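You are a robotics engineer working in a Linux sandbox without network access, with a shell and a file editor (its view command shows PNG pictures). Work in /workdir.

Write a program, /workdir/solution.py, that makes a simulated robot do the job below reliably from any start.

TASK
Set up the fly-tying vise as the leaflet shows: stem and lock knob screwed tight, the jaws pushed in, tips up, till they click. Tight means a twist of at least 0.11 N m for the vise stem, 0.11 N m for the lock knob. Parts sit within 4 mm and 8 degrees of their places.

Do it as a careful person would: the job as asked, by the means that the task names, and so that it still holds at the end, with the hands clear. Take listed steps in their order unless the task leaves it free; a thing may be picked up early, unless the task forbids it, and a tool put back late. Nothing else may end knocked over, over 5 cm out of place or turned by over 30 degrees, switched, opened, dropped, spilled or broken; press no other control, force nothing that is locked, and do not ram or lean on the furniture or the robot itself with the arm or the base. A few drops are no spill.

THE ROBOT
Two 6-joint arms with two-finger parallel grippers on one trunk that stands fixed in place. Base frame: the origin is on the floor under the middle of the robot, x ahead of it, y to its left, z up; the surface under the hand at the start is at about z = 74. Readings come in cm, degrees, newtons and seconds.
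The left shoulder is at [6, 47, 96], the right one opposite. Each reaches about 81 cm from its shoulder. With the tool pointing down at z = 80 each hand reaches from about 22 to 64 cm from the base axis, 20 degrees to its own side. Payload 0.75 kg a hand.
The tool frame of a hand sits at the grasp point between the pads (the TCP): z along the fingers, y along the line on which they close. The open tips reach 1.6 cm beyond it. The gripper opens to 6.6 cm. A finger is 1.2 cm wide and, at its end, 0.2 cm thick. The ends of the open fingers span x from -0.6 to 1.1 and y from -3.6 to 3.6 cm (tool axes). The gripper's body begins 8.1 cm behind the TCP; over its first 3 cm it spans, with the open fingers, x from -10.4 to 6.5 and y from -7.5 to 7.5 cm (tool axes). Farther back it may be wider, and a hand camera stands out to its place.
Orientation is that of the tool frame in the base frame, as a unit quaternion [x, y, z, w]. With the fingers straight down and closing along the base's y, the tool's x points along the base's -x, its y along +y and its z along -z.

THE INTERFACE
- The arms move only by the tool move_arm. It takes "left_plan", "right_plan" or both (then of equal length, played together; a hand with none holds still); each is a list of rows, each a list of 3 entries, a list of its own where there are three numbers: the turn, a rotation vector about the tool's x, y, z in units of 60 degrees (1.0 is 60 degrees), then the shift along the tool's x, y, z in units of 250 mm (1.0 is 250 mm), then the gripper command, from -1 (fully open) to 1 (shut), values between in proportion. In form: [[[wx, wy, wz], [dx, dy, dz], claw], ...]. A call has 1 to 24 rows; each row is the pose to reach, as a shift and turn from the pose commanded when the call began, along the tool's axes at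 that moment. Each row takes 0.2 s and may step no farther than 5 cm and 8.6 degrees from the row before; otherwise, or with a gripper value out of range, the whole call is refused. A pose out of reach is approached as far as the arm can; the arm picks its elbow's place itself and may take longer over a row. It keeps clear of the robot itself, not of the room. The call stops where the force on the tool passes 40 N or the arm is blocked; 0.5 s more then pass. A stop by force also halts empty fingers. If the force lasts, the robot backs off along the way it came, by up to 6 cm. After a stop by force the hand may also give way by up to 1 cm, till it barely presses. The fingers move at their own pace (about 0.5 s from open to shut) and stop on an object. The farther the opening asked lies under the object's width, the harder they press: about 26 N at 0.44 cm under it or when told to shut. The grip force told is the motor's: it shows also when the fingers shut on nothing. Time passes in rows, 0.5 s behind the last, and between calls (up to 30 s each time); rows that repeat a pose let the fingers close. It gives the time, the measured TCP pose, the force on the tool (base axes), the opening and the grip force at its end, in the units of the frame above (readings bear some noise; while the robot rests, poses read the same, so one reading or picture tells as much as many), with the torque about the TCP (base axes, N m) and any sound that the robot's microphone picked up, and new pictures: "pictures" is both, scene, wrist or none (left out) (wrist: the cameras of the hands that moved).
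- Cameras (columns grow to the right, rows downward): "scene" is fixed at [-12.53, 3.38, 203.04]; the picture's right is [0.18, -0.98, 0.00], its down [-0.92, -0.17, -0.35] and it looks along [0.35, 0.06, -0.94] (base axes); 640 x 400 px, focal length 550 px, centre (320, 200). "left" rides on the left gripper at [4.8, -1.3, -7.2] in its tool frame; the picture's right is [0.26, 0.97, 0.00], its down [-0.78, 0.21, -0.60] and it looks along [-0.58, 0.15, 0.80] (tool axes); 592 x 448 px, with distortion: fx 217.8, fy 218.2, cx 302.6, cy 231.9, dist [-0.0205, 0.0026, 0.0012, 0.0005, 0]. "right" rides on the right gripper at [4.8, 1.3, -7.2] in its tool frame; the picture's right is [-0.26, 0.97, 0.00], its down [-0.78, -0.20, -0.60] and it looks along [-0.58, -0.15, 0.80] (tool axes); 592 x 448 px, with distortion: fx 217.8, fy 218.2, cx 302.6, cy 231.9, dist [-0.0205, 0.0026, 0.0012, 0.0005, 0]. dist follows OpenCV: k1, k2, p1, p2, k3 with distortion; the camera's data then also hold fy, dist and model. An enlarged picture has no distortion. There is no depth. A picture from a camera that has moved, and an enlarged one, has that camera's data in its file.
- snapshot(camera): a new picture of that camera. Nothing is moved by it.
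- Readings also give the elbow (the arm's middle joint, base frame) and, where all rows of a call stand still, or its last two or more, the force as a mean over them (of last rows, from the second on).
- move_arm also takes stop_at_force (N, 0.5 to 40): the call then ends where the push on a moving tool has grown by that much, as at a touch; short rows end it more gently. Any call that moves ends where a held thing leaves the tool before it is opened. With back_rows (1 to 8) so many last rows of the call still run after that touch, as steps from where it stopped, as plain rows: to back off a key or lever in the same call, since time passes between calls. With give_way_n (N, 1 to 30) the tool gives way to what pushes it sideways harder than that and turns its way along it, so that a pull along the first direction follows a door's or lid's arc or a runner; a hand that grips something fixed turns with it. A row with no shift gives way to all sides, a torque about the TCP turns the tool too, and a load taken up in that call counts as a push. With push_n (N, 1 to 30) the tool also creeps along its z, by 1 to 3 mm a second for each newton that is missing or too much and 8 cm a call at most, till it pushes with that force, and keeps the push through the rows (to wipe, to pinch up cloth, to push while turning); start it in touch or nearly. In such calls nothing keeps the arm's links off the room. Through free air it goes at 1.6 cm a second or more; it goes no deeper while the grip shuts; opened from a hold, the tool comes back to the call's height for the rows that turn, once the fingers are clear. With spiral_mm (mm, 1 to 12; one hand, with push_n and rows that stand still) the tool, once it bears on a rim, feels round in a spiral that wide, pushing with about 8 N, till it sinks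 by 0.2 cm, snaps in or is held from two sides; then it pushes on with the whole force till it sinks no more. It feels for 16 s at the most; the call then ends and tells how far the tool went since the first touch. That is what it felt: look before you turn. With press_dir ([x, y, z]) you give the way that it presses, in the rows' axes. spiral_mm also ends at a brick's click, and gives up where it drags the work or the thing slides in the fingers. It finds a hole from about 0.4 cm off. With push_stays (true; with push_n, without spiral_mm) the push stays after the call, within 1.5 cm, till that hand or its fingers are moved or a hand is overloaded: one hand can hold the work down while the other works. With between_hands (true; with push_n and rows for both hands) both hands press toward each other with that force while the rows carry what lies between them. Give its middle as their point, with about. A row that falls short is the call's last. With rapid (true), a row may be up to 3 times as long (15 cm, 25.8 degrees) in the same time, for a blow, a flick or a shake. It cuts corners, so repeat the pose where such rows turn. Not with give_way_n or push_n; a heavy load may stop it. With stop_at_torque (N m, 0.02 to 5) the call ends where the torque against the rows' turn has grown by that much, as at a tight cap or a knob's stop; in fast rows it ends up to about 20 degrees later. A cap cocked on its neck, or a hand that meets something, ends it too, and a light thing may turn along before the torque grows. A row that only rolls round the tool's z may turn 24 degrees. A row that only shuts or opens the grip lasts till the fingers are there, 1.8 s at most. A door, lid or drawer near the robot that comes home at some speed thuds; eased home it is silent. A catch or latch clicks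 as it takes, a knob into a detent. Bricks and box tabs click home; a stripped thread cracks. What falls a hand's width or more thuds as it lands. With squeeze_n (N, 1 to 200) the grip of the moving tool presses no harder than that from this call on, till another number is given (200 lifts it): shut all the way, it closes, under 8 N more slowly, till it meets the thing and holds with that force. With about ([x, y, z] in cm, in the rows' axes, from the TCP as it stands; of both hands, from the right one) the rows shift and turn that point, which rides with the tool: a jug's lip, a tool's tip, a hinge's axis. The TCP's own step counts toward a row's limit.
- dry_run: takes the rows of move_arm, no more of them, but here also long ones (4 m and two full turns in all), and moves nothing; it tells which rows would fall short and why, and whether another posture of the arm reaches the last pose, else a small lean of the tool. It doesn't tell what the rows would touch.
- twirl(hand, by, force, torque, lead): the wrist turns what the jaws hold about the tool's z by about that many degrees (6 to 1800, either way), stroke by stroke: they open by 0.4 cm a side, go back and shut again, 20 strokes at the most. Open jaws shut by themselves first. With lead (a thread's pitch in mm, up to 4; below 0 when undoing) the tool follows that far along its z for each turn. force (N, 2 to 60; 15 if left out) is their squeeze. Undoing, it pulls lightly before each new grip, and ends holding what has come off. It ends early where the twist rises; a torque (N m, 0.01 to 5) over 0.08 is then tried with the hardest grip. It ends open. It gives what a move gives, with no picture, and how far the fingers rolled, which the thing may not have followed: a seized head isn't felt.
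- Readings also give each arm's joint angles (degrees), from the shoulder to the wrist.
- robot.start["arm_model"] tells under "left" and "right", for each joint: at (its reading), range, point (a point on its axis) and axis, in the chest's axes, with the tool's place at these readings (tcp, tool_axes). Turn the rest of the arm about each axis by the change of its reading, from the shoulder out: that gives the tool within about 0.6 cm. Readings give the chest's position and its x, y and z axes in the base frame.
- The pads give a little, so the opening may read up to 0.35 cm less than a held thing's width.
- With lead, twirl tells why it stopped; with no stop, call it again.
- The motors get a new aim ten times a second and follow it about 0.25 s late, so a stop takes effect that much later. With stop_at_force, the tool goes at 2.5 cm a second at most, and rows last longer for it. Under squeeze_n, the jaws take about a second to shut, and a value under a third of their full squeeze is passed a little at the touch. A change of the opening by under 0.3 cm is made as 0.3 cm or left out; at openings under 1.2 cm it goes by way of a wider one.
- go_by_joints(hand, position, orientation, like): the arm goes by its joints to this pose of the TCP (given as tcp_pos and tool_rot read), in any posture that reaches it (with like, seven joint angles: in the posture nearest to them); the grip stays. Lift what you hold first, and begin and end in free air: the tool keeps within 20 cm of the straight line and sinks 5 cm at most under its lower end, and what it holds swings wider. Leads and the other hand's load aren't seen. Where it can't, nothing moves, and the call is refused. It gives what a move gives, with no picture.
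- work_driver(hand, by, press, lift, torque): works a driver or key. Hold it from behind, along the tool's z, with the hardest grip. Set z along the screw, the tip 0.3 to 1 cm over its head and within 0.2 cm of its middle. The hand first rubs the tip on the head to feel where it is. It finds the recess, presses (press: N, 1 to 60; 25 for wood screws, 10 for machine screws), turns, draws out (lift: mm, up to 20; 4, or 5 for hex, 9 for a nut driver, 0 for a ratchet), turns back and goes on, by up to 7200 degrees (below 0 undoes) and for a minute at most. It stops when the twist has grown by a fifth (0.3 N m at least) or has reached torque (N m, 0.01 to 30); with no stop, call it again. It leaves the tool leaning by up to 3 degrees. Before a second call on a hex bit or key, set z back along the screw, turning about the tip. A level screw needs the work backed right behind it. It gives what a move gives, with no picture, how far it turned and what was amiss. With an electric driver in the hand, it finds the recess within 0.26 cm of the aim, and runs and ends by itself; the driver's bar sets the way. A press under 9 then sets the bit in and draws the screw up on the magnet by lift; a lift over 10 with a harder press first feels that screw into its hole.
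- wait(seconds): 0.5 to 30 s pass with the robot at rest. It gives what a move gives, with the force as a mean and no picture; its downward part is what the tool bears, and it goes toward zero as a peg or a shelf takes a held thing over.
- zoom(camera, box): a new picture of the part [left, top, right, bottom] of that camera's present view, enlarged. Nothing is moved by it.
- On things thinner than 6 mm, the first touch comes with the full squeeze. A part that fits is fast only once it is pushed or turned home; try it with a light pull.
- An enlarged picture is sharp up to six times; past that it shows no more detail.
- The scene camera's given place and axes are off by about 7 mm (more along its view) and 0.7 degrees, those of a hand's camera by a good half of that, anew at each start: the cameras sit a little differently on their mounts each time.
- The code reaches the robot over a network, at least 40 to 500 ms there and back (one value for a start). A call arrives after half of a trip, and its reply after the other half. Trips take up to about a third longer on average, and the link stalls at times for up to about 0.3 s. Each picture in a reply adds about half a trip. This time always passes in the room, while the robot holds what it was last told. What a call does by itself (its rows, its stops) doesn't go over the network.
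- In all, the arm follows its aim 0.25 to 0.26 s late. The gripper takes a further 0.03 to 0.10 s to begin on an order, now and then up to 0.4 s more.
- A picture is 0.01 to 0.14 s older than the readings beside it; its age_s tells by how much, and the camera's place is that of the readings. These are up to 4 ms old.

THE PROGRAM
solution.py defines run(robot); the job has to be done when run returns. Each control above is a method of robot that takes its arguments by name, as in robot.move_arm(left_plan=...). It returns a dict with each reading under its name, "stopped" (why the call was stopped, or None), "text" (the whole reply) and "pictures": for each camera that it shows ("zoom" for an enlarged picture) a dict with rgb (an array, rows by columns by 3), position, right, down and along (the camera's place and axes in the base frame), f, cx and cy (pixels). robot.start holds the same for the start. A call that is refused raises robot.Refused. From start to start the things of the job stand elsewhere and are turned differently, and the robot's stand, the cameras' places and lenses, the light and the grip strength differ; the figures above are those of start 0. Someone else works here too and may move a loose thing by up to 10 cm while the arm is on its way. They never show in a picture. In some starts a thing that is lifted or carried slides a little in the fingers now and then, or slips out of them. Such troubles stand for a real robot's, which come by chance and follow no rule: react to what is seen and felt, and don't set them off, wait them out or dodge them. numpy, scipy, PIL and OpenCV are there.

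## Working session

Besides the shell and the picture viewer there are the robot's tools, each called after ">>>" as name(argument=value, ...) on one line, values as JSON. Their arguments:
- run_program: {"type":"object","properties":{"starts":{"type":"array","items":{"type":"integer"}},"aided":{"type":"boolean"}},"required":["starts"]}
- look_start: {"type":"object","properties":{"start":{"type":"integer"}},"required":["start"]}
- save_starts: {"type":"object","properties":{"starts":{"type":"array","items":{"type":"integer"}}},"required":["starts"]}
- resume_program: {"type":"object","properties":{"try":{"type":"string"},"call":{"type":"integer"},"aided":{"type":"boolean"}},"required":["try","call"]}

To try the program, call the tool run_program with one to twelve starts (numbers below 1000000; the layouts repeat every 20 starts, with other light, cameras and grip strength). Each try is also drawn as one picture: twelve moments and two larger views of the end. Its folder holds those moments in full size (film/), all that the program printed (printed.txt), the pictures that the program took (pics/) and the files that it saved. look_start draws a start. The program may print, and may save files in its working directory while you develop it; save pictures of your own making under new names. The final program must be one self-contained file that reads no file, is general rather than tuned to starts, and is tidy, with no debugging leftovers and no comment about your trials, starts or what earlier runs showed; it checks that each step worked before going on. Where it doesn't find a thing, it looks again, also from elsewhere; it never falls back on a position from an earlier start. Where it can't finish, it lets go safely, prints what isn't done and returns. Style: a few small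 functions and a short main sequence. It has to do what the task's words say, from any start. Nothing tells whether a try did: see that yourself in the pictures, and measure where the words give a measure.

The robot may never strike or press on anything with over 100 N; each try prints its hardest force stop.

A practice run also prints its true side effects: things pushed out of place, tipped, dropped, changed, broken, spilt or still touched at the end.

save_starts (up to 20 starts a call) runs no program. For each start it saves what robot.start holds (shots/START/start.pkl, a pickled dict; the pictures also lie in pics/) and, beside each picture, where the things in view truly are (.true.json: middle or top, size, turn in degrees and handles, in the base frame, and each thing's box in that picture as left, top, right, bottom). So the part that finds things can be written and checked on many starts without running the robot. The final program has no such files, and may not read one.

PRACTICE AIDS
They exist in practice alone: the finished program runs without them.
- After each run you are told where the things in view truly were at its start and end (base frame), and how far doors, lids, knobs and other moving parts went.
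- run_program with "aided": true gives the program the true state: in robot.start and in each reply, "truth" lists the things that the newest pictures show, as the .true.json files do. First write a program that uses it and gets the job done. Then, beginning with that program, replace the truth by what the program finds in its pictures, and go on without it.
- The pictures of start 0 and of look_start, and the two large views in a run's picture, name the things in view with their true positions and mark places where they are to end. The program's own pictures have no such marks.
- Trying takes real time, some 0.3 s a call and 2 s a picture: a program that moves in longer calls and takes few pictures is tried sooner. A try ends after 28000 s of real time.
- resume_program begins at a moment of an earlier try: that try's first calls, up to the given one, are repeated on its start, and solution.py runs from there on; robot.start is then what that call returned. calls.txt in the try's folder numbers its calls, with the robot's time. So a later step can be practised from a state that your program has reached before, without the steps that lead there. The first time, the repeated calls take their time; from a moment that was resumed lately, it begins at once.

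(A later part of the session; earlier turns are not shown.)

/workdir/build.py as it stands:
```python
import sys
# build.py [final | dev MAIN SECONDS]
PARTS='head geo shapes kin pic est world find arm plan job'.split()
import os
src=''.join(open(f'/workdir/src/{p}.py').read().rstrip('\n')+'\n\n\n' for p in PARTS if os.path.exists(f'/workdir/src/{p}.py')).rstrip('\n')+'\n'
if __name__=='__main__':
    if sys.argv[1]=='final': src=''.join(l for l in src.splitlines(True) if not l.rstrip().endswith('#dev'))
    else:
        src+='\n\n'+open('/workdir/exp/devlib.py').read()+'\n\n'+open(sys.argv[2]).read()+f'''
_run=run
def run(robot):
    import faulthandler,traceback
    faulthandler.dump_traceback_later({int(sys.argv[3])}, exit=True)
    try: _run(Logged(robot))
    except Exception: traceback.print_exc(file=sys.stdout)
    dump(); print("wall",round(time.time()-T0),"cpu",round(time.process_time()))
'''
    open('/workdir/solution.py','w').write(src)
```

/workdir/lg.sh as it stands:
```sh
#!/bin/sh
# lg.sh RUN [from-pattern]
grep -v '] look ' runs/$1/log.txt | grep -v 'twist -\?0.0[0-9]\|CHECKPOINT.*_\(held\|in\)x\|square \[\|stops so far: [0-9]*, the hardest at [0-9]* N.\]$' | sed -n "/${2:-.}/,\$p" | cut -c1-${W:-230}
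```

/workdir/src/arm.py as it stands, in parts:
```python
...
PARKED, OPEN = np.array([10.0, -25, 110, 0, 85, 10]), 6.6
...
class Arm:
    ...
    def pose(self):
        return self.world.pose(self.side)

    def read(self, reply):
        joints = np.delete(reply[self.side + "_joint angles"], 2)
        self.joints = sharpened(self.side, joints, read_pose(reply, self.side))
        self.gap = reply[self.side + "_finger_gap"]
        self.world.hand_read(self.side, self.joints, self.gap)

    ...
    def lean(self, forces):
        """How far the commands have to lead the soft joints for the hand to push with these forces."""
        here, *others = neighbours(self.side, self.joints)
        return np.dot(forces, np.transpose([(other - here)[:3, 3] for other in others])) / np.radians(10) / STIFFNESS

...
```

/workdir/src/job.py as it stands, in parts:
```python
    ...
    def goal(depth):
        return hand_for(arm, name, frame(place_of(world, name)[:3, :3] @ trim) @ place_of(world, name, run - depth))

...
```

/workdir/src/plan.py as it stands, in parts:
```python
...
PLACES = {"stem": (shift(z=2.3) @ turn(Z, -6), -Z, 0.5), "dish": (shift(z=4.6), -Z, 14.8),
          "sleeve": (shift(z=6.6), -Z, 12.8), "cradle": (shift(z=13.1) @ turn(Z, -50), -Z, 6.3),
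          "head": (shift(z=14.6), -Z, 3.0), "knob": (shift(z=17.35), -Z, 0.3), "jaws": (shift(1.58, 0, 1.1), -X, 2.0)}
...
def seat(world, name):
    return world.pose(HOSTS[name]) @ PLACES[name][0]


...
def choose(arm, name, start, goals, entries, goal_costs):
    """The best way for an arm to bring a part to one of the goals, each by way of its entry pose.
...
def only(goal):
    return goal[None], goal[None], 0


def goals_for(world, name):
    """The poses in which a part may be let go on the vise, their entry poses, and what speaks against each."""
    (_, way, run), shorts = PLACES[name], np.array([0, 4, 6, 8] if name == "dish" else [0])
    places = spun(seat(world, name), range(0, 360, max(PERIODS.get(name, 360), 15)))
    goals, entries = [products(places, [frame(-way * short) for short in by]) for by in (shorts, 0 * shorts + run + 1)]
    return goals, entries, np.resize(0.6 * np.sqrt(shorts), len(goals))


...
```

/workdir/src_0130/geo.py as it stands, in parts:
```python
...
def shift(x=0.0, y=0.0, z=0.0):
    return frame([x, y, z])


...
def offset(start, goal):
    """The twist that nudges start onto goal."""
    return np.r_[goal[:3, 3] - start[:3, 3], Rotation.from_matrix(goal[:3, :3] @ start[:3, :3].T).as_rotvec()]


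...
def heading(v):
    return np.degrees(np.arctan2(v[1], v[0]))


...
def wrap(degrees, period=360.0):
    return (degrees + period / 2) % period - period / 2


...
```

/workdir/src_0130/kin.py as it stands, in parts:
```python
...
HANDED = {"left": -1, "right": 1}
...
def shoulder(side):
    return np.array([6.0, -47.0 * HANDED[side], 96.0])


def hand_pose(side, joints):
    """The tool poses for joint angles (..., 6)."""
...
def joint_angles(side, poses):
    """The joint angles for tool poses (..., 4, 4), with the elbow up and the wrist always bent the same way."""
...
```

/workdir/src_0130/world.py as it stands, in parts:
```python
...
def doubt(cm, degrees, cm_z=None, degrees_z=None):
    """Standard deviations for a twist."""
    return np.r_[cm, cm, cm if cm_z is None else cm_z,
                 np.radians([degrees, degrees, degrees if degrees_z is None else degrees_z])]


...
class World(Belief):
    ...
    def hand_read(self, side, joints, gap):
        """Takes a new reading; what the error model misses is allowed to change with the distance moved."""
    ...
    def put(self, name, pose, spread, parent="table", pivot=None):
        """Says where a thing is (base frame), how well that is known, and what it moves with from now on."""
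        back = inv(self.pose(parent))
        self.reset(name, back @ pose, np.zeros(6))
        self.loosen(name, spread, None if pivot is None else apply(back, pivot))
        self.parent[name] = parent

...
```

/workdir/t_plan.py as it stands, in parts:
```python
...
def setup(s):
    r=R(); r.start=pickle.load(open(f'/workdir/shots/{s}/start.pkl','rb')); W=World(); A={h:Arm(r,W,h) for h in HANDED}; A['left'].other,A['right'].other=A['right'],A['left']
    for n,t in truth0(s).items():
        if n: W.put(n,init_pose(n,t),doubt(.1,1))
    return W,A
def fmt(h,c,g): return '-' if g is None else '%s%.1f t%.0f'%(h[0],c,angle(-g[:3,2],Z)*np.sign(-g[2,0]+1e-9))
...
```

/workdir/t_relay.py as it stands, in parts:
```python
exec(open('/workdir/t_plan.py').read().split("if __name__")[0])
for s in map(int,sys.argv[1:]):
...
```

```bash
cd /workdir && ./lg.sh 031_start1 | cut -c1-260 | tail -40; cat runs/031_start1/printed.txt | tail -20; ls start0 start0/pics; ls v | tail -30
```

```text
[525 724s] plan jaws left 1.18 [3.7  0.   1.15] tilt 0
[532 732s] grip jaws 1.52 [-3.7   0.19  0.99]
[534 733s] CHECKPOINT held
[538 741s] [ 0.    0.02 16.28  0.72  0.6   8.75]  TRUE ped (37.8 9.5 75.4; -95.0) head [-0.1  -1.36 17.4 ] yaw 26 tilt 90
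[538 741s] CHECKPOINT near
[544 750s] peck jaws [ 2.09 -0.29 -0.21  0.41  0.76  0.08] sunk -0.09 trim [0. 0. 0.] [-4.8, 10.7, 0.5]  TRUE ped (37.8 9.5 75.4; -95.0) jaws [ 8.13  0.96 17.7 ] yaw -77 tilt 90
[547 753s] peck jaws [ 2.04 -0.29 -0.27  1.12  0.24  0.77] sunk -1.00 trim [0. 0. 0.] [-3.8, 9.8, 0.5]  TRUE ped (37.8 9.5 75.6; -95.0) jaws [ 7.63  0.92 18.  ] yaw -103 tilt 89
[553 761s] peck jaws [ 1.94 -0.05  0.1   0.21 -0.92 -0.05] sunk 0.06 trim [0.   0.1  0.09] [-3.4, 8.2, 0.5]  TRUE ped (37.8 9.5 75.4; -95.0) jaws [ 7.92  1.15 18.2 ] yaw -123 tilt 89
[556 764s] peck jaws [ 1.19  0.01  0.09 -0.31  0.46  0.28] sunk 0.81 trim [0.   0.1  0.09] [3.3, 1.1, -5.0]  TRUE ped (37.8 9.5 75.4; -95.0) jaws [ 7.32  1.09 18.  ] yaw -59 tilt 90
[556 764s] CHECKPOINT in
[559 768s] push 3 [ 0.28 -0.01  0.11 -0.39  0.18 -0.3 ] [-0.9, 2.5, -3.3]  TRUE ped (37.8 9.5 75.4; -95.0) jaws [ 6.33  0.91 18.  ] yaw -72 tilt 90 head [-0.2  -1.37 17.4 ] yaw 168 tilt 90
[559 768s] holder 0.9797084970015578 [[ 0.29  0.71 -0.65 -0.06]
 [ 0.29 -0.71 -0.65 -0.06]
 [-0.91  0.   -0.41  4.18]
 [ 0.    0.    0.    1.  ]]
[567 786s] held 1.62  TRUE ped (37.8 9.5 75.4; -95.0) jaws [ 6.23  0.9  18.  ] yaw -71 tilt 90 head [-0.2  -1.37 17.4 ] yaw -164 tilt 90
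[570 789s] push 6 [ 0.27 -0.06 -0.13  0.43 -4.91  0.71] [-5.7, 13.0, -0.1] [-0.4, -5.5, -1.5] L [ 0.04  0.18  0.12  0.25  0.31 -0.06] R [-0.    0.11  0.02  0.08  0.11 -0.33] in hand [-3.5   0.04  1.29]  TRUE ped (37.8 9.5 75.4; -9
[573 793s] push 8 [ 0.27 -0.08 -0.16  0.33 -5.03  0.77] [-0.9, 11.0, 6.7] [-0.3, -8.2, -1.4] L [ 0.06  0.17  0.09  0.23  0.3  -0.04] R [-0.02  0.16  0.03  0.08 -0.01 -0.22] in hand [-3.49  0.04  1.28]  TRUE ped (37.8 9.5 75.4; -95
[576 797s] push 10 [ 0.28 -0.08 -0.15  0.28 -5.03  0.85] [-1.0, 11.4, 4.6] [2.3, -8.9, -2.8] L [ 0.06  0.17  0.09  0.15  0.25 -0.01] R [-0.02  0.22  0.07  0.2   0.04 -0.2 ] in hand [-3.48  0.04  1.28]  TRUE ped (37.8 9.5 75.4; -95
[579 800s] push 12 [ 0.27 -0.07 -0.12  0.31 -4.97  0.96] [-2.3, 13.8, 2.3] [3.4, -8.4, -3.1] L [0.04 0.16 0.11 0.08 0.26 0.09] R [-0.04  0.23  0.09  0.29  0.2  -0.32] in hand [-3.48  0.04  1.28]  TRUE ped (37.8 9.5 75.4; -95.0) ja
[582 804s] push 14 [ 0.34 -0.06 -0.06  0.29 -4.66  1.11] [-3.4, 17.6, 3.2] [3.8, -11.5, -3.8] L [ 0.03  0.22  0.14 -0.15  0.22  0.13] R [-0.07  0.27  0.12  0.32  0.19 -0.36] in hand [-3.48  0.04  1.28]  TRUE ped (37.8 9.5 75.5; -9
[583 806s]    ! move_arm None ['heard: snap']
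[585 808s] push 16 [ 0.23 -0.07 -0.04  0.29 -4.57  1.11] [-5.1, 20.7, 2.1] [4.1, -12.9, -5.3] L [ 0.05  0.11  0.16 -0.27  0.2   0.1 ] R [-0.09  0.37  0.19  0.4   0.12 -0.37] in hand [-3.48  0.04  1.28]  TRUE ped (37.8 9.5 75.5; -9
[588 812s] push 18 [ 0.25 -0.07  0.07  0.05 -3.61  1.09] [-7.7, 24.4, 1.6] [3.8, -15.4, -3.6] L [ 0.04  0.12  0.3  -0.8  -0.03  0.1 ] R [-0.11  0.39  0.22  0.32  0.08 -0.4 ] in hand [-3.48  0.03  1.28]  TRUE ped (37.8 9.5 75.6; -9
[591 815s] push 20 [ 0.29 -0.06  0.18  0.58 -3.17  1.19] [-6.9, 26.0, 1.5] [4.6, -18.3, -4.3] L [ 0.05  0.15  0.42 -0.76  0.33  0.08] R [-0.17  0.49  0.3   0.49 -0.16 -0.34] in hand [-3.48  0.03  1.27]  TRUE ped (37.8 9.5 75.7; -9
[594 819s] push 22 [ 0.29 -0.05  0.01  0.2  -4.99  0.87] [-3.5, 25.1, 6.7] [2.6, -26.3, 0.6] L [ 0.08  0.07  0.56 -1.56 -0.14  0.11] R [-0.17  0.5   0.32  0.53 -0.01 -0.43] in hand [-3.4  0.   1.5]  TRUE ped (37.8 9.4 75.9; -95.0)
[597 822s] push 24 [ 0.22 -0.07 -0.03  0.41 -4.8   1.04] [-6.0, 31.4, 3.7] [1.1, -29.0, 2.1] L [ 0.12 -0.03  0.58 -1.04  0.18  0.29] R [-0.27  0.58  0.37  0.9   0.   -0.15] in hand [-3.4  -0.01  1.46]  TRUE ped (37.8 9.4 75.9; -95
[598 824s]    ! move_arm stopped in row 3 (right hand): the arm was blocked; the commanded pose is now the measured one ['stopped in row 3 (right hand): the arm was blocked; the commanded pose is now the measured one']
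Traceback (most recent call last):
  File "solution.py", line 1726, in run
    try: _run(Logged(robot))
         ~~~~^^^^^^^^^^^^^^^
  File "solution.py", line 1713, in run
    R.creep([hp]*4,np.zeros(4),-1.25*f*ax); fr=LAST['right_contact_force']
    ~~~~~~~^^^^^^^^^^^^^^^^^^^^^^^^^^^^^^^
  File "solution.py", line 934, in creep
    return self.play(self.command_for(path, lags) + self.lean(forces))
           ~~~~~~~~~^^^^^^^^^^^^^^^^^^^^^^^^^^^^^^^^^^^^^^^^^^^^^^^^^^
  File "solution.py", line 1681, in play
    r=_play(self,commands,**k)
  File "solution.py", line 878, in play
    raise Trouble(f"the {self.side} arm was stopped: {reply['stopped']}")
<run_path>.Trouble: the right arm was stopped: stopped in row 3 (right hand): the arm was blocked; the commanded pose is now the measured one
wall 152 cpu 24
start0:
pics

start0/pics:
000_left.json
000_left.png
000_right.json
000_right.png
000_scene.json
000_scene.png
p_33_06.png
p_33_07.png
p_34_00.png
p_34_01.png
p_34_02.png
p_34_03.png
p_34_04.png
p_34_05.png
p_34_06.png
p_34_07.png
p_36_00.png
p_36_01.png
p_36_02.png
p_36_03.png
p_36_04.png
p_36_05.png
p_36_06.png
p_36_07.png
p_37_00.png
p_37_01.png
p_37_02.png
p_37_03.png
p_37_04.png
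p_37_05.png
p_37_06.png
p_37_07.png
sc0.png
sc1.png
sc2.png
sc3.png
```

```bash
cd /workdir && cat t_plan.py dev1.py t_k.py; ls shots | head -30
```

```text
exec(open('/workdir/dev1.py').read())
class R: pass
def setup(s):
    r=R(); r.start=pickle.load(open(f'/workdir/shots/{s}/start.pkl','rb')); W=World(); A={h:Arm(r,W,h) for h in HANDED}; A['left'].other,A['right'].other=A['right'],A['left']
    for n,t in truth0(s).items():
        if n: W.put(n,init_pose(n,t),doubt(.1,1))
    return W,A
def fmt(h,c,g): return '-' if g is None else '%s%.1f t%.0f'%(h[0],c,angle(-g[:3,2],Z)*np.sign(-g[2,0]+1e-9))
if __name__=='__main__':
  for s in map(int,sys.argv[1:]):
    W,A=setup(s); P=W.pose('pedestal'); out=[]; t0=time.time()
    for n,(pl,way,run) in PLACES.items():
        G=goals_for(W,n); res=[]
        for h in HANDED:
            c,g,goal=choose(A[h],n,W.pose(n),*G)
            res.append(fmt(h,c,g)+(' +%.0f'%(goal[2,3]-(P@pl)[2,3]) if n=='dish' and g is not None else ''))
        if n=='dish': res+=['again '+fmt(h,*choose(A[h],n,P@pl@shift(z=6),*only(P@pl))[:2]) for h in HANDED]
        out.append(n+' '+'/'.join(res)); W.put(n,P@(pl if n!='stem' else shift(z=1.8)),doubt(.1,1))
    print(s,'rL %.0f rR %.0f'%tuple(norm((P[:3,3]-shoulder(h))[:2]) for h in HANDED),'aL %.0f aR %.0f'%tuple(wrap(heading(P[:3,0])-heading(P[:3,3]-shoulder(h))) for h in HANDED),' | '.join(out),'%.0fs'%(time.time()-t0),flush=True)
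import build,json,glob,pickle,time,sys,os
exec(build.src)
from PIL import Image
np.set_printoptions(precision=2, suppress=True, linewidth=190)
NAMES={'vise pedestal':'pedestal','vise stem board':'stem board','vise jaws board':'jaws board','leaflet':'leaflet','clippings dish':'dish','spacer sleeve':'sleeve','bobbin cradle':'cradle','rotary head':'head','vise stem':'stem','lock knob':'knob','vise jaws':'jaws'}
def truth0(s):
    T={}
    for c in ('scene','left','right'):
        for t in json.load(open(f'/workdir/shots/{s%20}/pics/000_{c}.true.json'))['things']: T[NAMES.get(t['name'])]=t
    return T
def init_pose(n,t):
    c=shift(*t['centre']); y=turn(Z,t['yaw'])
    if n=='pedestal': return c@y@turn(Z,180)@shift(-4,0,-1.4)
    if n=='dish': return c@y@turn(Z,180)@shift(-3.75,0,-1)
    if n=='sleeve': return c@y@turn(Y,t['tilt'])@shift(z=-3.25)
    if n=='cradle': return c@y@turn(Y,-t['tilt'])@turn(Z,180)@shift(-6,0,-2.4)
    if n=='head': return c@y@turn(Z,16)@shift(0.35,1.35,-1.1)
    if n=='stem': return c@y@shift(z=-8.8)
    if n=='knob': return c@y@turn(X,t['tilt'])@shift(z=-0.75)
    if n=='jaws': return c@y@turn(Z,9)@shift(-4.6,0,-0.6)
    if n=='leaflet': return c@y@turn(Z,90)@shift(-9.65,0,-13.3)
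    return shift(*t['centre'][:2],74)@y
def middle(name,pose):
    p=np.vstack([s.points for s in SHAPES[name]]); return apply(pose,(p.min(0)+p.max(0))/2)
def draw(W,pic,k=2):
    im=cv2.resize(pic.rgb,None,fx=k,fy=k,interpolation=cv2.INTER_CUBIC)
    for n in W.things():
        if any(s.paint for s in W.shapes[n]):
            for u in W.outline(pic,n).pixels: cv2.circle(im,tuple(int(x) for x in np.round((u+0.5)*k-0.5)),1,(255,0,0),-1)
    return im
def labels(W,pic,step=3):
    """paint of the nearest solid for a grid of pixels"""
    u=np.stack(np.meshgrid(np.arange(0,592,step),np.arange(0,448,step)),-1); sh=u.shape[:2]; R=pic.rays(u.reshape(-1,2)); best=np.full(len(R),1e9); lab=np.full(len(R),'',object)
    for n,(pose,solids) in W.scenery(pic.side).items():
        b=inv(pose); e=b[:3,3]; r=R@b[:3,:3].T
        for s in solids:
            sl=r@s.planes[:,:3].T+1e-12; m=-(s.planes[:,:3]@e+s.planes[:,3])/sl
            a=np.where(sl<0,m,0).max(1); z=np.where(sl>0,m,1e8).min(1); hit=(a<z)&(a<best)&(a>0); best[hit]=a[hit]; lab[hit]=f'{n if n not in HANDED else "hand"}:{s.paint}'
    return u,lab.reshape(sh)
exec(open('/workdir/dev1.py').read())
for side,aim,q,F,T in pickle.load(open(sys.argv[1],'rb'))[-int(sys.argv[2]):]:
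    print(side,aim-q,offset(hand_pose(side,q),hand_pose(side,aim))*np.repeat([1,57.3],3),F,T)
0
1
10
11
12
13
14
15
16
17
18
19
2
3
4
5
6
7
8
9
```

```bash
cd /workdir && cat > t_jaws.py <<'EOF'
exec(open('/workdir/t_plan.py').read().split("if __name__")[0])
def at(arm,pose,gap):
    arm.joints=joint_angles(arm.side,pose); arm.gap=gap; arm.world.hand_read(arm.side,arm.joints,gap)
def soft(arm,ax):
    l=arm.lean(ax); return offset(hand_pose(arm.side,arm.joints),hand_pose(arm.side,arm.joints+l))[:3]
for s in map(int,sys.argv[1:]):
    W,A=setup(s); P=W.pose('pedestal'); out=[]
    j0=W.pose('jaws')
    for n,(pl,way,run) in PLACES.items():
        if n=='stem': W.put(n,P@shift(z=1.8),doubt(.1,1),'pedestal')
        elif n=='knob': W.put(n,P@shift(z=18.55),doubt(.1,1),'pedestal')
        elif n!='jaws': W.put(n,seat(W,n),doubt(.1,1),'pedestal')
    ax=-P[:3,0]
    for pusher,holder,start in (('left','right',j0),('right','left',None)):
        for a in A.values(): at(a,hand_pose(a.side,PARKED),6.6)
        p,h=A[pusher],A[holder]; goal=seat(W,'jaws')
        W.put('jaws',j0 if start is not None else goal,doubt(.1,1))
        c,g,_=choose(p,'jaws',W.pose('jaws'),*(goals_for(W,'jaws') if start is not None else only(goal)))
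        if g is None: out.append(pusher[0]+' -'); continue
        at(p,goal@g,1.52); W.put('jaws',goal,doubt(.1,1),pusher); k=soft(p,ax)
        res=fmt(pusher,c,g)+' max %.0f N;'%(7.5/norm(k))
        for n in 'sleeve','cradle','head','pedestal':
            c2,g2,_=choose(h,n,W.pose(n),*only(W.pose(n)))
            if g2 is not None:
                at(h,W.pose(n)@g2,2); res+=' %s %s %.0fN'%(n[:2],fmt(holder,c2,g2),7.5/norm(soft(h,-ax))); at(h,hand_pose(h.side,PARKED),6.6)
            else: res+=' %s -'%n[:2]
        out.append(res)
    print(s,'rL %.0f rR %.0f'%tuple(norm((P[:3,3]-shoulder(h))[:2]) for h in HANDED),'aL %.0f aR %.0f'%tuple(wrap(heading(P[:3,0])-heading(P[:3,3]-shoulder(h))) for h in HANDED),' || '.join(out),flush=True)
EOF
export OMP_NUM_THREADS=1 OPENBLAS_NUM_THREADS=1; (timeout 500 python3 t_jaws.py 0 1 2 3 4 5 6 7 8 9 > /tmp/a.txt & timeout 500 python3 t_jaws.py 10 11 12 13 14 15 16 17 18 19 > /tmp/b.txt; wait); cat /tmp/a.txt /tmp/b.txt
```

```text
0 rL 50 rR 74 aL -136 aR 128 l1.1 t-12 max 26 N; sl r3.0 t75 12N cr r3.0 t-75 12N he - pe - || r -
1 rL 50 rR 66 aL 129 aR 23 l1.0 t12 max 24 N; sl r1.3 t66 32N cr r1.0 t75 28N he r1.6 t-90 33N pe r4.4 t-50 30N || r -
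2 rL 54 rR 62 aL 41 aR -67 l1.6 t-24 max 24 N; sl r1.5 t75 15N cr r1.5 t90 14N he r6.4 t90 16N pe r5.6 t58 15N || r -
3 rL 50 rR 74 aL -72 aR -169 l1.1 t-12 max 19 N; sl r4.7 t75 46N cr r4.7 t-90 55N he r2.6 t-90 54N pe - || r -
4 rL 52 rR 61 aL 40 aR -73 l1.4 t-12 max 25 N; sl r1.1 t66 15N cr r1.3 t90 14N he - pe r6.4 t58 15N || r -
5 rL 56 rR 73 aL -142 aR 125 l1.1 t12 max 26 N; sl r2.4 t75 12N cr r2.2 t75 12N he - pe - || r -
6 rL 52 rR 67 aL -148 aR 108 l1.0 t12 max 33 N; sl r1.3 t58 12N cr r1.0 t75 12N he - pe r6.1 t58 12N || r -
7 rL 48 rR 75 aL -153 aR 110 l1.0 t12 max 41 N; sl r3.0 t75 10N cr r2.7 t75 10N he - pe - || r -
8 rL 52 rR 59 aL 88 aR -28 l1.1 t-12 max 17 N; sl r0.9 t66 27N cr r1.4 t90 35N he r1.6 t90 35N pe r3.7 t-50 27N || r2.3 t-24 max 27 N; sl l1.0 t-75 18N cr l0.8 t75 19N he - pe -
9 rL 59 rR 76 aL 142 aR 54 l1.1 t12 max 23 N; sl r4.1 t58 12N cr r3.1 t75 11N he - pe - || r -
10 rL 59 rR 76 aL -157 aR 115 l1.1 t12 max 35 N; sl r3.7 t75 11N cr r2.7 t75 10N he - pe - || r -
11 rL 55 rR 68 aL -100 aR 161 l1.3 t0 max 15 N; sl r1.8 t-75 31N cr r2.1 t90 30N he r2.8 t90 38N pe - || r2.3 t-24 max 34 N; sl l0.8 t58 17N cr l1.0 t34 16N he - pe l3.4 t-50 17N
12 rL 47 rR 69 aL 38 aR -69 l1.1 t12 max 29 N; sl r1.7 t66 12N cr r2.0 t66 12N he - pe r6.5 t58 12N || r -
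13 rL 40 rR 72 aL -35 aR -146 l1.0 t12 max 38 N; sl r4.0 t75 20N cr r2.6 t90 18N he r2.4 t-90 20N pe - || r -
14 rL 53 rR 69 aL 70 aR -29 l1.2 t-12 max 17 N; sl r1.7 t66 21N cr r1.9 t90 24N he r1.8 t90 24N pe r5.0 t-50 20N || r -
15 rL 55 rR 67 aL -165 aR 94 l1.0 t12 max 50 N; sl r1.3 t58 12N cr r0.9 t75 12N he - pe r4.4 t-50 12N || r -
16 rL 55 rR 74 aL -122 aR 145 l1.1 t12 max 19 N; sl r2.7 t75 17N cr r2.8 t90 17N he r3.8 t90 18N pe - || r -
17 rL 41 rR 68 aL 52 aR -65 l1.0 t-12 max 30 N; sl r1.8 t66 12N cr r2.0 t75 13N he - pe r7.5 t58 13N || r -
18 rL 56 rR 58 aL 57 aR -54 l1.9 t-24 max 17 N; sl r1.4 t-75 18N cr r1.5 t90 20N he r4.4 t90 21N pe r4.9 t-50 19N || r2.1 t-24 max 17 N; sl l0.9 t75 18N cr l0.8 t-75 18N he l4.4 t90 21N pe l4.4 t-50 20N
19 rL 49 rR 69 aL 135 aR 31 l1.0 t12 max 28 N; sl r1.7 t66 22N cr r1.3 t75 20N he r1.8 t90 22N pe r5.0 t-50 19N || r -
```

```bash
cd /workdir && grep -v '] look \|stops so far' runs/023_start1/log.txt | sed -n '/^\[420/,$p' | cut -c1-200 | tail -42; for r in 019_start1 019_start17 020_start19 021_start19 022_start1 022_start19 023_start19 023_start1; do echo == $r; grep -B4 'tight stem' runs/$r/log.txt | grep -v '] look' | cut -c1-220; grep 'straddle \[.*stem' runs/$r/log.txt | cut -c1-220; done
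```

```text
[467 660s] turn 1344 twist -0.01 idle 0.02 lag -0.9 gap 2.28 z 94.61
[468 661s] turn 1374 twist 0.01 idle 0.02 lag -0.6 gap 2.28 z 94.57
[469 662s] turn 1404 twist 0.00 idle 0.02 lag -0.8 gap 2.28 z 94.56
[470 663s] turn 1434 twist 0.03 idle 0.02 lag -0.9 gap 2.28 z 94.57
[471 664s] turn 1464 twist 0.03 idle 0.02 lag -0.9 gap 2.28 z 94.57
[472 665s] turn 1494 twist 0.04 idle 0.02 lag -1.0 gap 2.28 z 94.58
[473 666s] turn 1524 twist 0.02 idle 0.02 lag -1.3 gap 2.28 z 94.58
[474 667s] turn 1554 twist 0.01 idle 0.02 lag -0.9 gap 2.28 z 94.54
[479 674s] turn 1584 twist 0.04 idle 0.02 lag -0.8 gap 2.28 z 94.59
[480 675s] turn 1614 twist 0.04 idle 0.02 lag -0.8 gap 2.28 z 94.61
[481 676s] turn 1644 twist 0.04 idle 0.02 lag -0.7 gap 2.28 z 94.60
[482 676s] turn 1674 twist 0.03 idle 0.02 lag -0.9 gap 2.28 z 94.59
[483 677s] turn 1704 twist 0.03 idle 0.02 lag -0.7 gap 2.28 z 94.57
[484 678s] turn 1734 twist 0.02 idle 0.02 lag -0.8 gap 2.28 z 94.56
[485 679s] turn 1764 twist 0.03 idle 0.02 lag -0.8 gap 2.28 z 94.58
[486 680s] turn 1794 twist 0.05 idle 0.02 lag -0.7 gap 2.28 z 94.56
[487 681s] turn 1824 twist 0.07 idle 0.02 lag -0.8 gap 2.28 z 94.56
[492 688s] turn 1830 twist 0.01 idle 0.02 lag -0.7 gap 2.28 z 94.78
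[493 689s] turn 1860 twist 0.01 idle 0.02 lag -1.0 gap 2.28 z 94.78
[494 690s] turn 1890 twist 0.06 idle 0.02 lag -0.8 gap 2.28 z 94.78
[495 690s] turn 1896 twist 0.05 idle 0.02 lag -0.7 gap 2.28 z 94.77
[496 691s] turn 1926 twist 0.03 idle 0.02 lag -0.8 gap 2.28 z 94.76
[497 692s] turn 1956 twist 0.00 idle 0.02 lag -0.9 gap 2.28 z 94.77
[498 693s] turn 1986 twist 0.06 idle 0.02 lag -0.8 gap 2.28 z 94.76
[499 694s] turn 1992 twist 0.04 idle 0.02 lag -0.8 gap 2.28 z 94.76
[500 695s] turn 2022 twist 0.06 idle 0.02 lag -0.8 gap 2.28 z 94.71
[501 696s] turn 2028 twist 0.08 idle 0.02 lag -0.8 gap 2.28 z 94.71
[502 696s] turn 2034 twist 0.06 idle 0.02 lag -1.0 gap 2.28 z 94.71
[503 697s] turn 2040 twist 0.06 idle 0.02 lag -0.9 gap 2.28 z 94.71
[504 698s] turn 2046 twist 0.03 idle 0.02 lag -0.6 gap 2.28 z 94.72
[505 699s] turn 2076 twist 0.01 idle 0.02 lag -1.2 gap 2.28 z 94.72
[506 700s] turn 2099 twist 0.06 idle 0.02 lag -0.9 gap 2.28 z 94.71
[511 707s] turn 2105 twist 0.03 idle 0.02 lag -0.8 gap 2.28 z 94.87
[512 708s] turn 2135 twist 0.04 idle 0.02 lag -0.9 gap 2.28 z 94.84
[513 709s] turn 2165 twist 0.09 idle 0.02 lag -0.6 gap 2.28 z 94.83
[514 710s] turn 2171 twist 0.10 idle 0.02 lag -0.9 gap 2.28 z 94.83
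[515 711s] turn 2177 twist 0.12 idle 0.02 lag -0.7 gap 2.28 z 94.86
[516 711s] turn 2183 twist 0.12 idle 0.02 lag -0.9 gap 2.28 z 94.86
[517 712s] turn 2189 twist 0.18 idle 0.02 lag -1.0 gap 2.28 z 94.83
[518 713s] turn 2195 twist 0.14 idle 0.02 lag -0.8 gap 2.28 z 94.83
[523 716s] tight knob hand yaw -31.7 [ -0.     0.    18.23  -0.25  -0.04 -32.7 ]  TRUE ped (37.8 9.5 75.4; -95.0) knob [ 0.08  0.06 19.3 ] yaw 177 tilt 0
[523 716s] CHECKPOINT jaws
== 019_start1
== 019_start17
== 020_start19
[100 194s] turn 1521 twist 0.16 lag -1.0 gap 0.70 z 91.97
[101 196s] turn 1529 twist 0.24 lag -1.1 gap 0.74 z 91.96
[106 200s] tight stem hand yaw 3.9 [-0.    0.    1.72  0.01 -0.02  6.92]  TRUE ped (40.6 16.5 75.4; -93.0) stem [-0.   -0.01 10.6 ] yaw 97 tilt 0
[54 118s] straddle [ 0.03  0.12 -0.08  0.11  0.2   0.24] [-0.01  0.01 -0.06  0.2  -0.1  -1.32]  TRUE ped (41.1 16.8 75.4; -89.0) stem [-0.   -0.03 11.1 ] yaw 90 tilt 0
== 021_start19
== 022_start1
[109 163s] turn 1432 twist 0.20 lag -0.8 gap 0.73 z 92.59
[110 164s] turn 1440 twist 0.24 lag -0.9 gap 0.73 z 92.57
[115 167s] tight stem hand yaw 1.8 [-0.02 -0.    1.55 -0.01  0.17  1.44]  TRUE ped (40.4 14.0 75.4; -98.0) stem [ 0.05  0.05 10.6 ] yaw -89 tilt 0
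[58 99s] straddle [ 0.05 -0.   -0.02 -0.04 -0.15 -0.41] [-0.04  0.   -0.12  0.13 -0.01 -0.28]  TRUE ped (40.5 14.0 75.4; -98.0) stem [ 0.05  0.05 11.1 ] yaw -92 tilt 0
== 022_start19
[116 219s] turn 1428 twist 0.19 lag -0.9 gap 0.70 z 92.57
[117 220s] turn 1436 twist 0.24 lag -1.0 gap 0.70 z 92.56
[122 224s] tight stem hand yaw 3.8 [-0.01 -0.01  1.69 -0.02  0.03  2.99]  TRUE ped (41.1 16.7 75.4; -90.0) stem [ 0.   0.  10.6] yaw 94 tilt 0
[66 138s] straddle [ 0.03 -0.01 -0.02 -0.05  0.07  0.11] [-0.    0.01 -0.1   0.23 -0.08 -2.59]  TRUE ped (41.2 16.8 75.4; -89.0) stem [ 0.    0.07 11.1 ] yaw 86 tilt 0
== 023_start19
[104 193s] turn 1429 twist 0.15 idle 0.04 lag -0.7 gap 0.70 z 92.75
[105 194s] turn 1435 twist 0.21 idle 0.04 lag -1.0 gap 0.70 z 92.75
[110 198s] tight stem hand yaw 14.5 [-0.01  0.    1.75  0.02  0.02 16.36]  TRUE ped (40.7 16.0 75.4; -92.0) stem [ 0.1   0.06 10.6 ] yaw 106 tilt 0
[57 115s] straddle [-0.16  0.08 -0.09  0.18  0.35 -0.01] [-0.    0.01  0.02  0.05 -0.16  7.1 ]  TRUE ped (41.1 16.7 75.4; -89.0) stem [-0.   -0.03 11.1 ] yaw 95 tilt 0
== 023_start1
[135 185s] turn 1408 twist 0.02 idle 0.02 lag -0.4 gap 0.73 z 92.69
[136 186s] turn 1438 twist 0.19 idle 0.02 lag -1.0 gap 0.73 z 92.68
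[141 188s] tight stem hand yaw 5.2 [-0.01 -0.01  1.69  0.   -0.01  3.98]  TRUE ped (40.4 13.8 75.4; -99.0) stem [ 0.04  0.08 10.6 ] yaw -86 tilt 0
[82 120s] straddle [-0.06 -0.01 -0.08  0.07 -0.06  0.01] [-0.   -0.03 -0.07 -0.2   0.06  0.8 ]  TRUE ped (40.4 13.8 75.4; -99.0) stem [ 0.04  0.08 11.1 ] yaw -92 tilt 0
```

```bash
cd /workdir && ./lg.sh 023_start19 | grep -v 'stops so far' | cut -c1-210 | tail -n +12 | head -120
```

```text
[18 23s] CHECKPOINT survey
[18 23s] CHECKPOINT stem_1
[20 42s] plan stem right 1.55 [-0.05  0.09  6.67] tilt 58
[27 54s] grip stem 1.11 [5.81 0.02 3.3 ]
[29 56s] CHECKPOINT stem_2
[40 79s] peck stem [ 0.   -0.    0.03  0.29  0.13 -0.36] sunk 0.47 trim [0. 0. 0.] [-0.2, -2.9, 1.2]  TRUE ped (41.1 16.7 75.4; -89.0) stem [-0.   -0.03 11.1 ] yaw 95 tilt 0
[40 79s] CHECKPOINT stem_in
[43 86s] CHECKPOINT stem_3
[57 115s] straddle [-0.16  0.08 -0.09  0.18  0.35 -0.01] [-0.    0.01  0.02  0.05 -0.16  7.1 ]  TRUE ped (41.1 16.7 75.4; -89.0) stem [-0.   -0.03 11.1 ] yaw 95 tilt 0
[57 115s] CHECKPOINT stem_straddled
[97 184s] turn 1291 twist 0.10 idle 0.04 lag -0.6 gap 0.70 z 92.84
[104 193s] turn 1429 twist 0.15 idle 0.04 lag -0.7 gap 0.70 z 92.75
[105 194s] turn 1435 twist 0.21 idle 0.04 lag -1.0 gap 0.70 z 92.75
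[110 198s] tight stem hand yaw 14.5 [-0.01  0.    1.75  0.02  0.02 16.36]  TRUE ped (40.7 16.0 75.4; -92.0) stem [ 0.1   0.06 10.6 ] yaw 106 tilt 0
[110 198s] CHECKPOINT dish_1
```

```bash
cd /workdir && cat runs/*/log.txt | grep '   !' | sed 's/^\[[0-9]* [0-9]*s\]//' | sed 's/[0-9]\+\(\.[0-9]*\)\?/N/g' | sort | uniq -c | sort -rn | cut -c1-330 | head -30
```

```text
    120     ! move_arm None ['stops so far: N']
     11     ! move_arm None ["left hand out of reach, approached as far as the arm can: row N (row N: the arm would meet the robot's body; short by N cm and N degrees)"]
      3     ! twirl the twist at the wrist rose to the torque asked for ['fingers rolled: N', 'strokes: N', 'stopped: the twist at the wrist rose to the torque asked for']
      3     ! twirl None ['fingers rolled: N', 'strokes: N']
      2     ! move_arm stopped in row N (right hand): the force on the tool changed by as much as was asked; the commanded pose now lies on the row's line, as far along as the tool got ["stopped in row N (right hand): the force on the tool changed by as much as was asked; the commanded pose now lies on the row's line, as far alo
      2     ! move_arm stopped in row N (left hand): the torque grew by the amount asked; the commanded pose is now the measured one ['stopped in row N (left hand): the torque grew by the amount asked; the commanded pose is now the measured one']
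      2     ! move_arm stopped in row N (left hand): the held thing left the tool; the commanded pose is now the measured one ['stopped in row N (left hand): the held thing left the tool; the commanded pose is now the measured one']
      2     ! move_arm stopped in row N (left hand): the force on the tool passed its limit at N N (the readings are from after the stop); the commanded pose is now the measured one ['stopped in row N (left hand): the force on the tool passed its limit at N N (the readings are from after the stop); the commanded pose is now the 
      2     ! move_arm stopped in row N (left hand): the force on the tool changed by as much as was asked; the commanded pose now lies on the row's line, as far along as the tool got ["stopped in row N (left hand): the force on the tool changed by as much as was asked; the commanded pose now lies on the row's line, as far along
      2     ! move_arm stopped in row N (left hand): the arm was blocked (hand on something outside); the commanded pose is now the measured one ['stopped in row N (left hand): the arm was blocked (hand on something outside); the commanded pose is now the measured one']
      2     ! move_arm None ['the right tool went since the first touch: [N, -N, -N]']
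      1     ! move_arm stopped in row N (right hand): the arm was blocked; the commanded pose is now the measured one ['stops so far: N', 'stopped in row N (right hand): the arm was blocked; the commanded pose is now the measured one']
      1     ! move_arm stopped in row N (right hand): the arm was blocked; the commanded pose is now the measured one ['stopped in row N (right hand): the arm was blocked; the commanded pose is now the measured one']
      1     ! move_arm stopped in row N (right hand): it sank and bears again, or is held from two sides; the commanded pose is now the measured one ['the right tool went since the first touch: [N, N, -N]', 'stopped in row N (right hand): it sank and bears again, or is held from two sides; the commanded pose is now the measured 
      1     ! move_arm stopped in row N (right hand): it sank and bears again, or is held from two sides; the commanded pose is now the measured one ['the right tool went since the first touch: [N, -N, -N]', 'stopped in row N (right hand): it sank and bears again, or is held from two sides; the commanded pose is now the measured
      1     ! move_arm stopped in row N (right hand): it sank and bears again, or is held from two sides; the commanded pose is now the measured one ['the right tool went since the first touch: [-N, -N, -N]', 'stopped in row N (right hand): it sank and bears again, or is held from two sides; the commanded pose is now the measure
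      1     ! move_arm stopped in row N (left hand): the force on the tool passed its limit at N N (the readings are from after the stop); the commanded pose is now the measured one ['stops so far: N, the hardest at N N', 'stopped in row N (left hand): the force on the tool passed its limit at N N (the readings are from after th
      1     ! move_arm stopped in row N (left hand): the force on the tool changed by as much as was asked (hand on the robot's body); the commanded pose now lies on the row's line, as far along as the tool got ["left hand out of reach, approached as far as the arm can: row N (row N: the arm would meet the robot's body; short by
      1     ! move_arm None ['the right tool went since the first touch: [N, -N, N]']
      1     ! move_arm None ['stops so far: N, the hardest at N N']
      1     ! move_arm None ['heard: snap']
```

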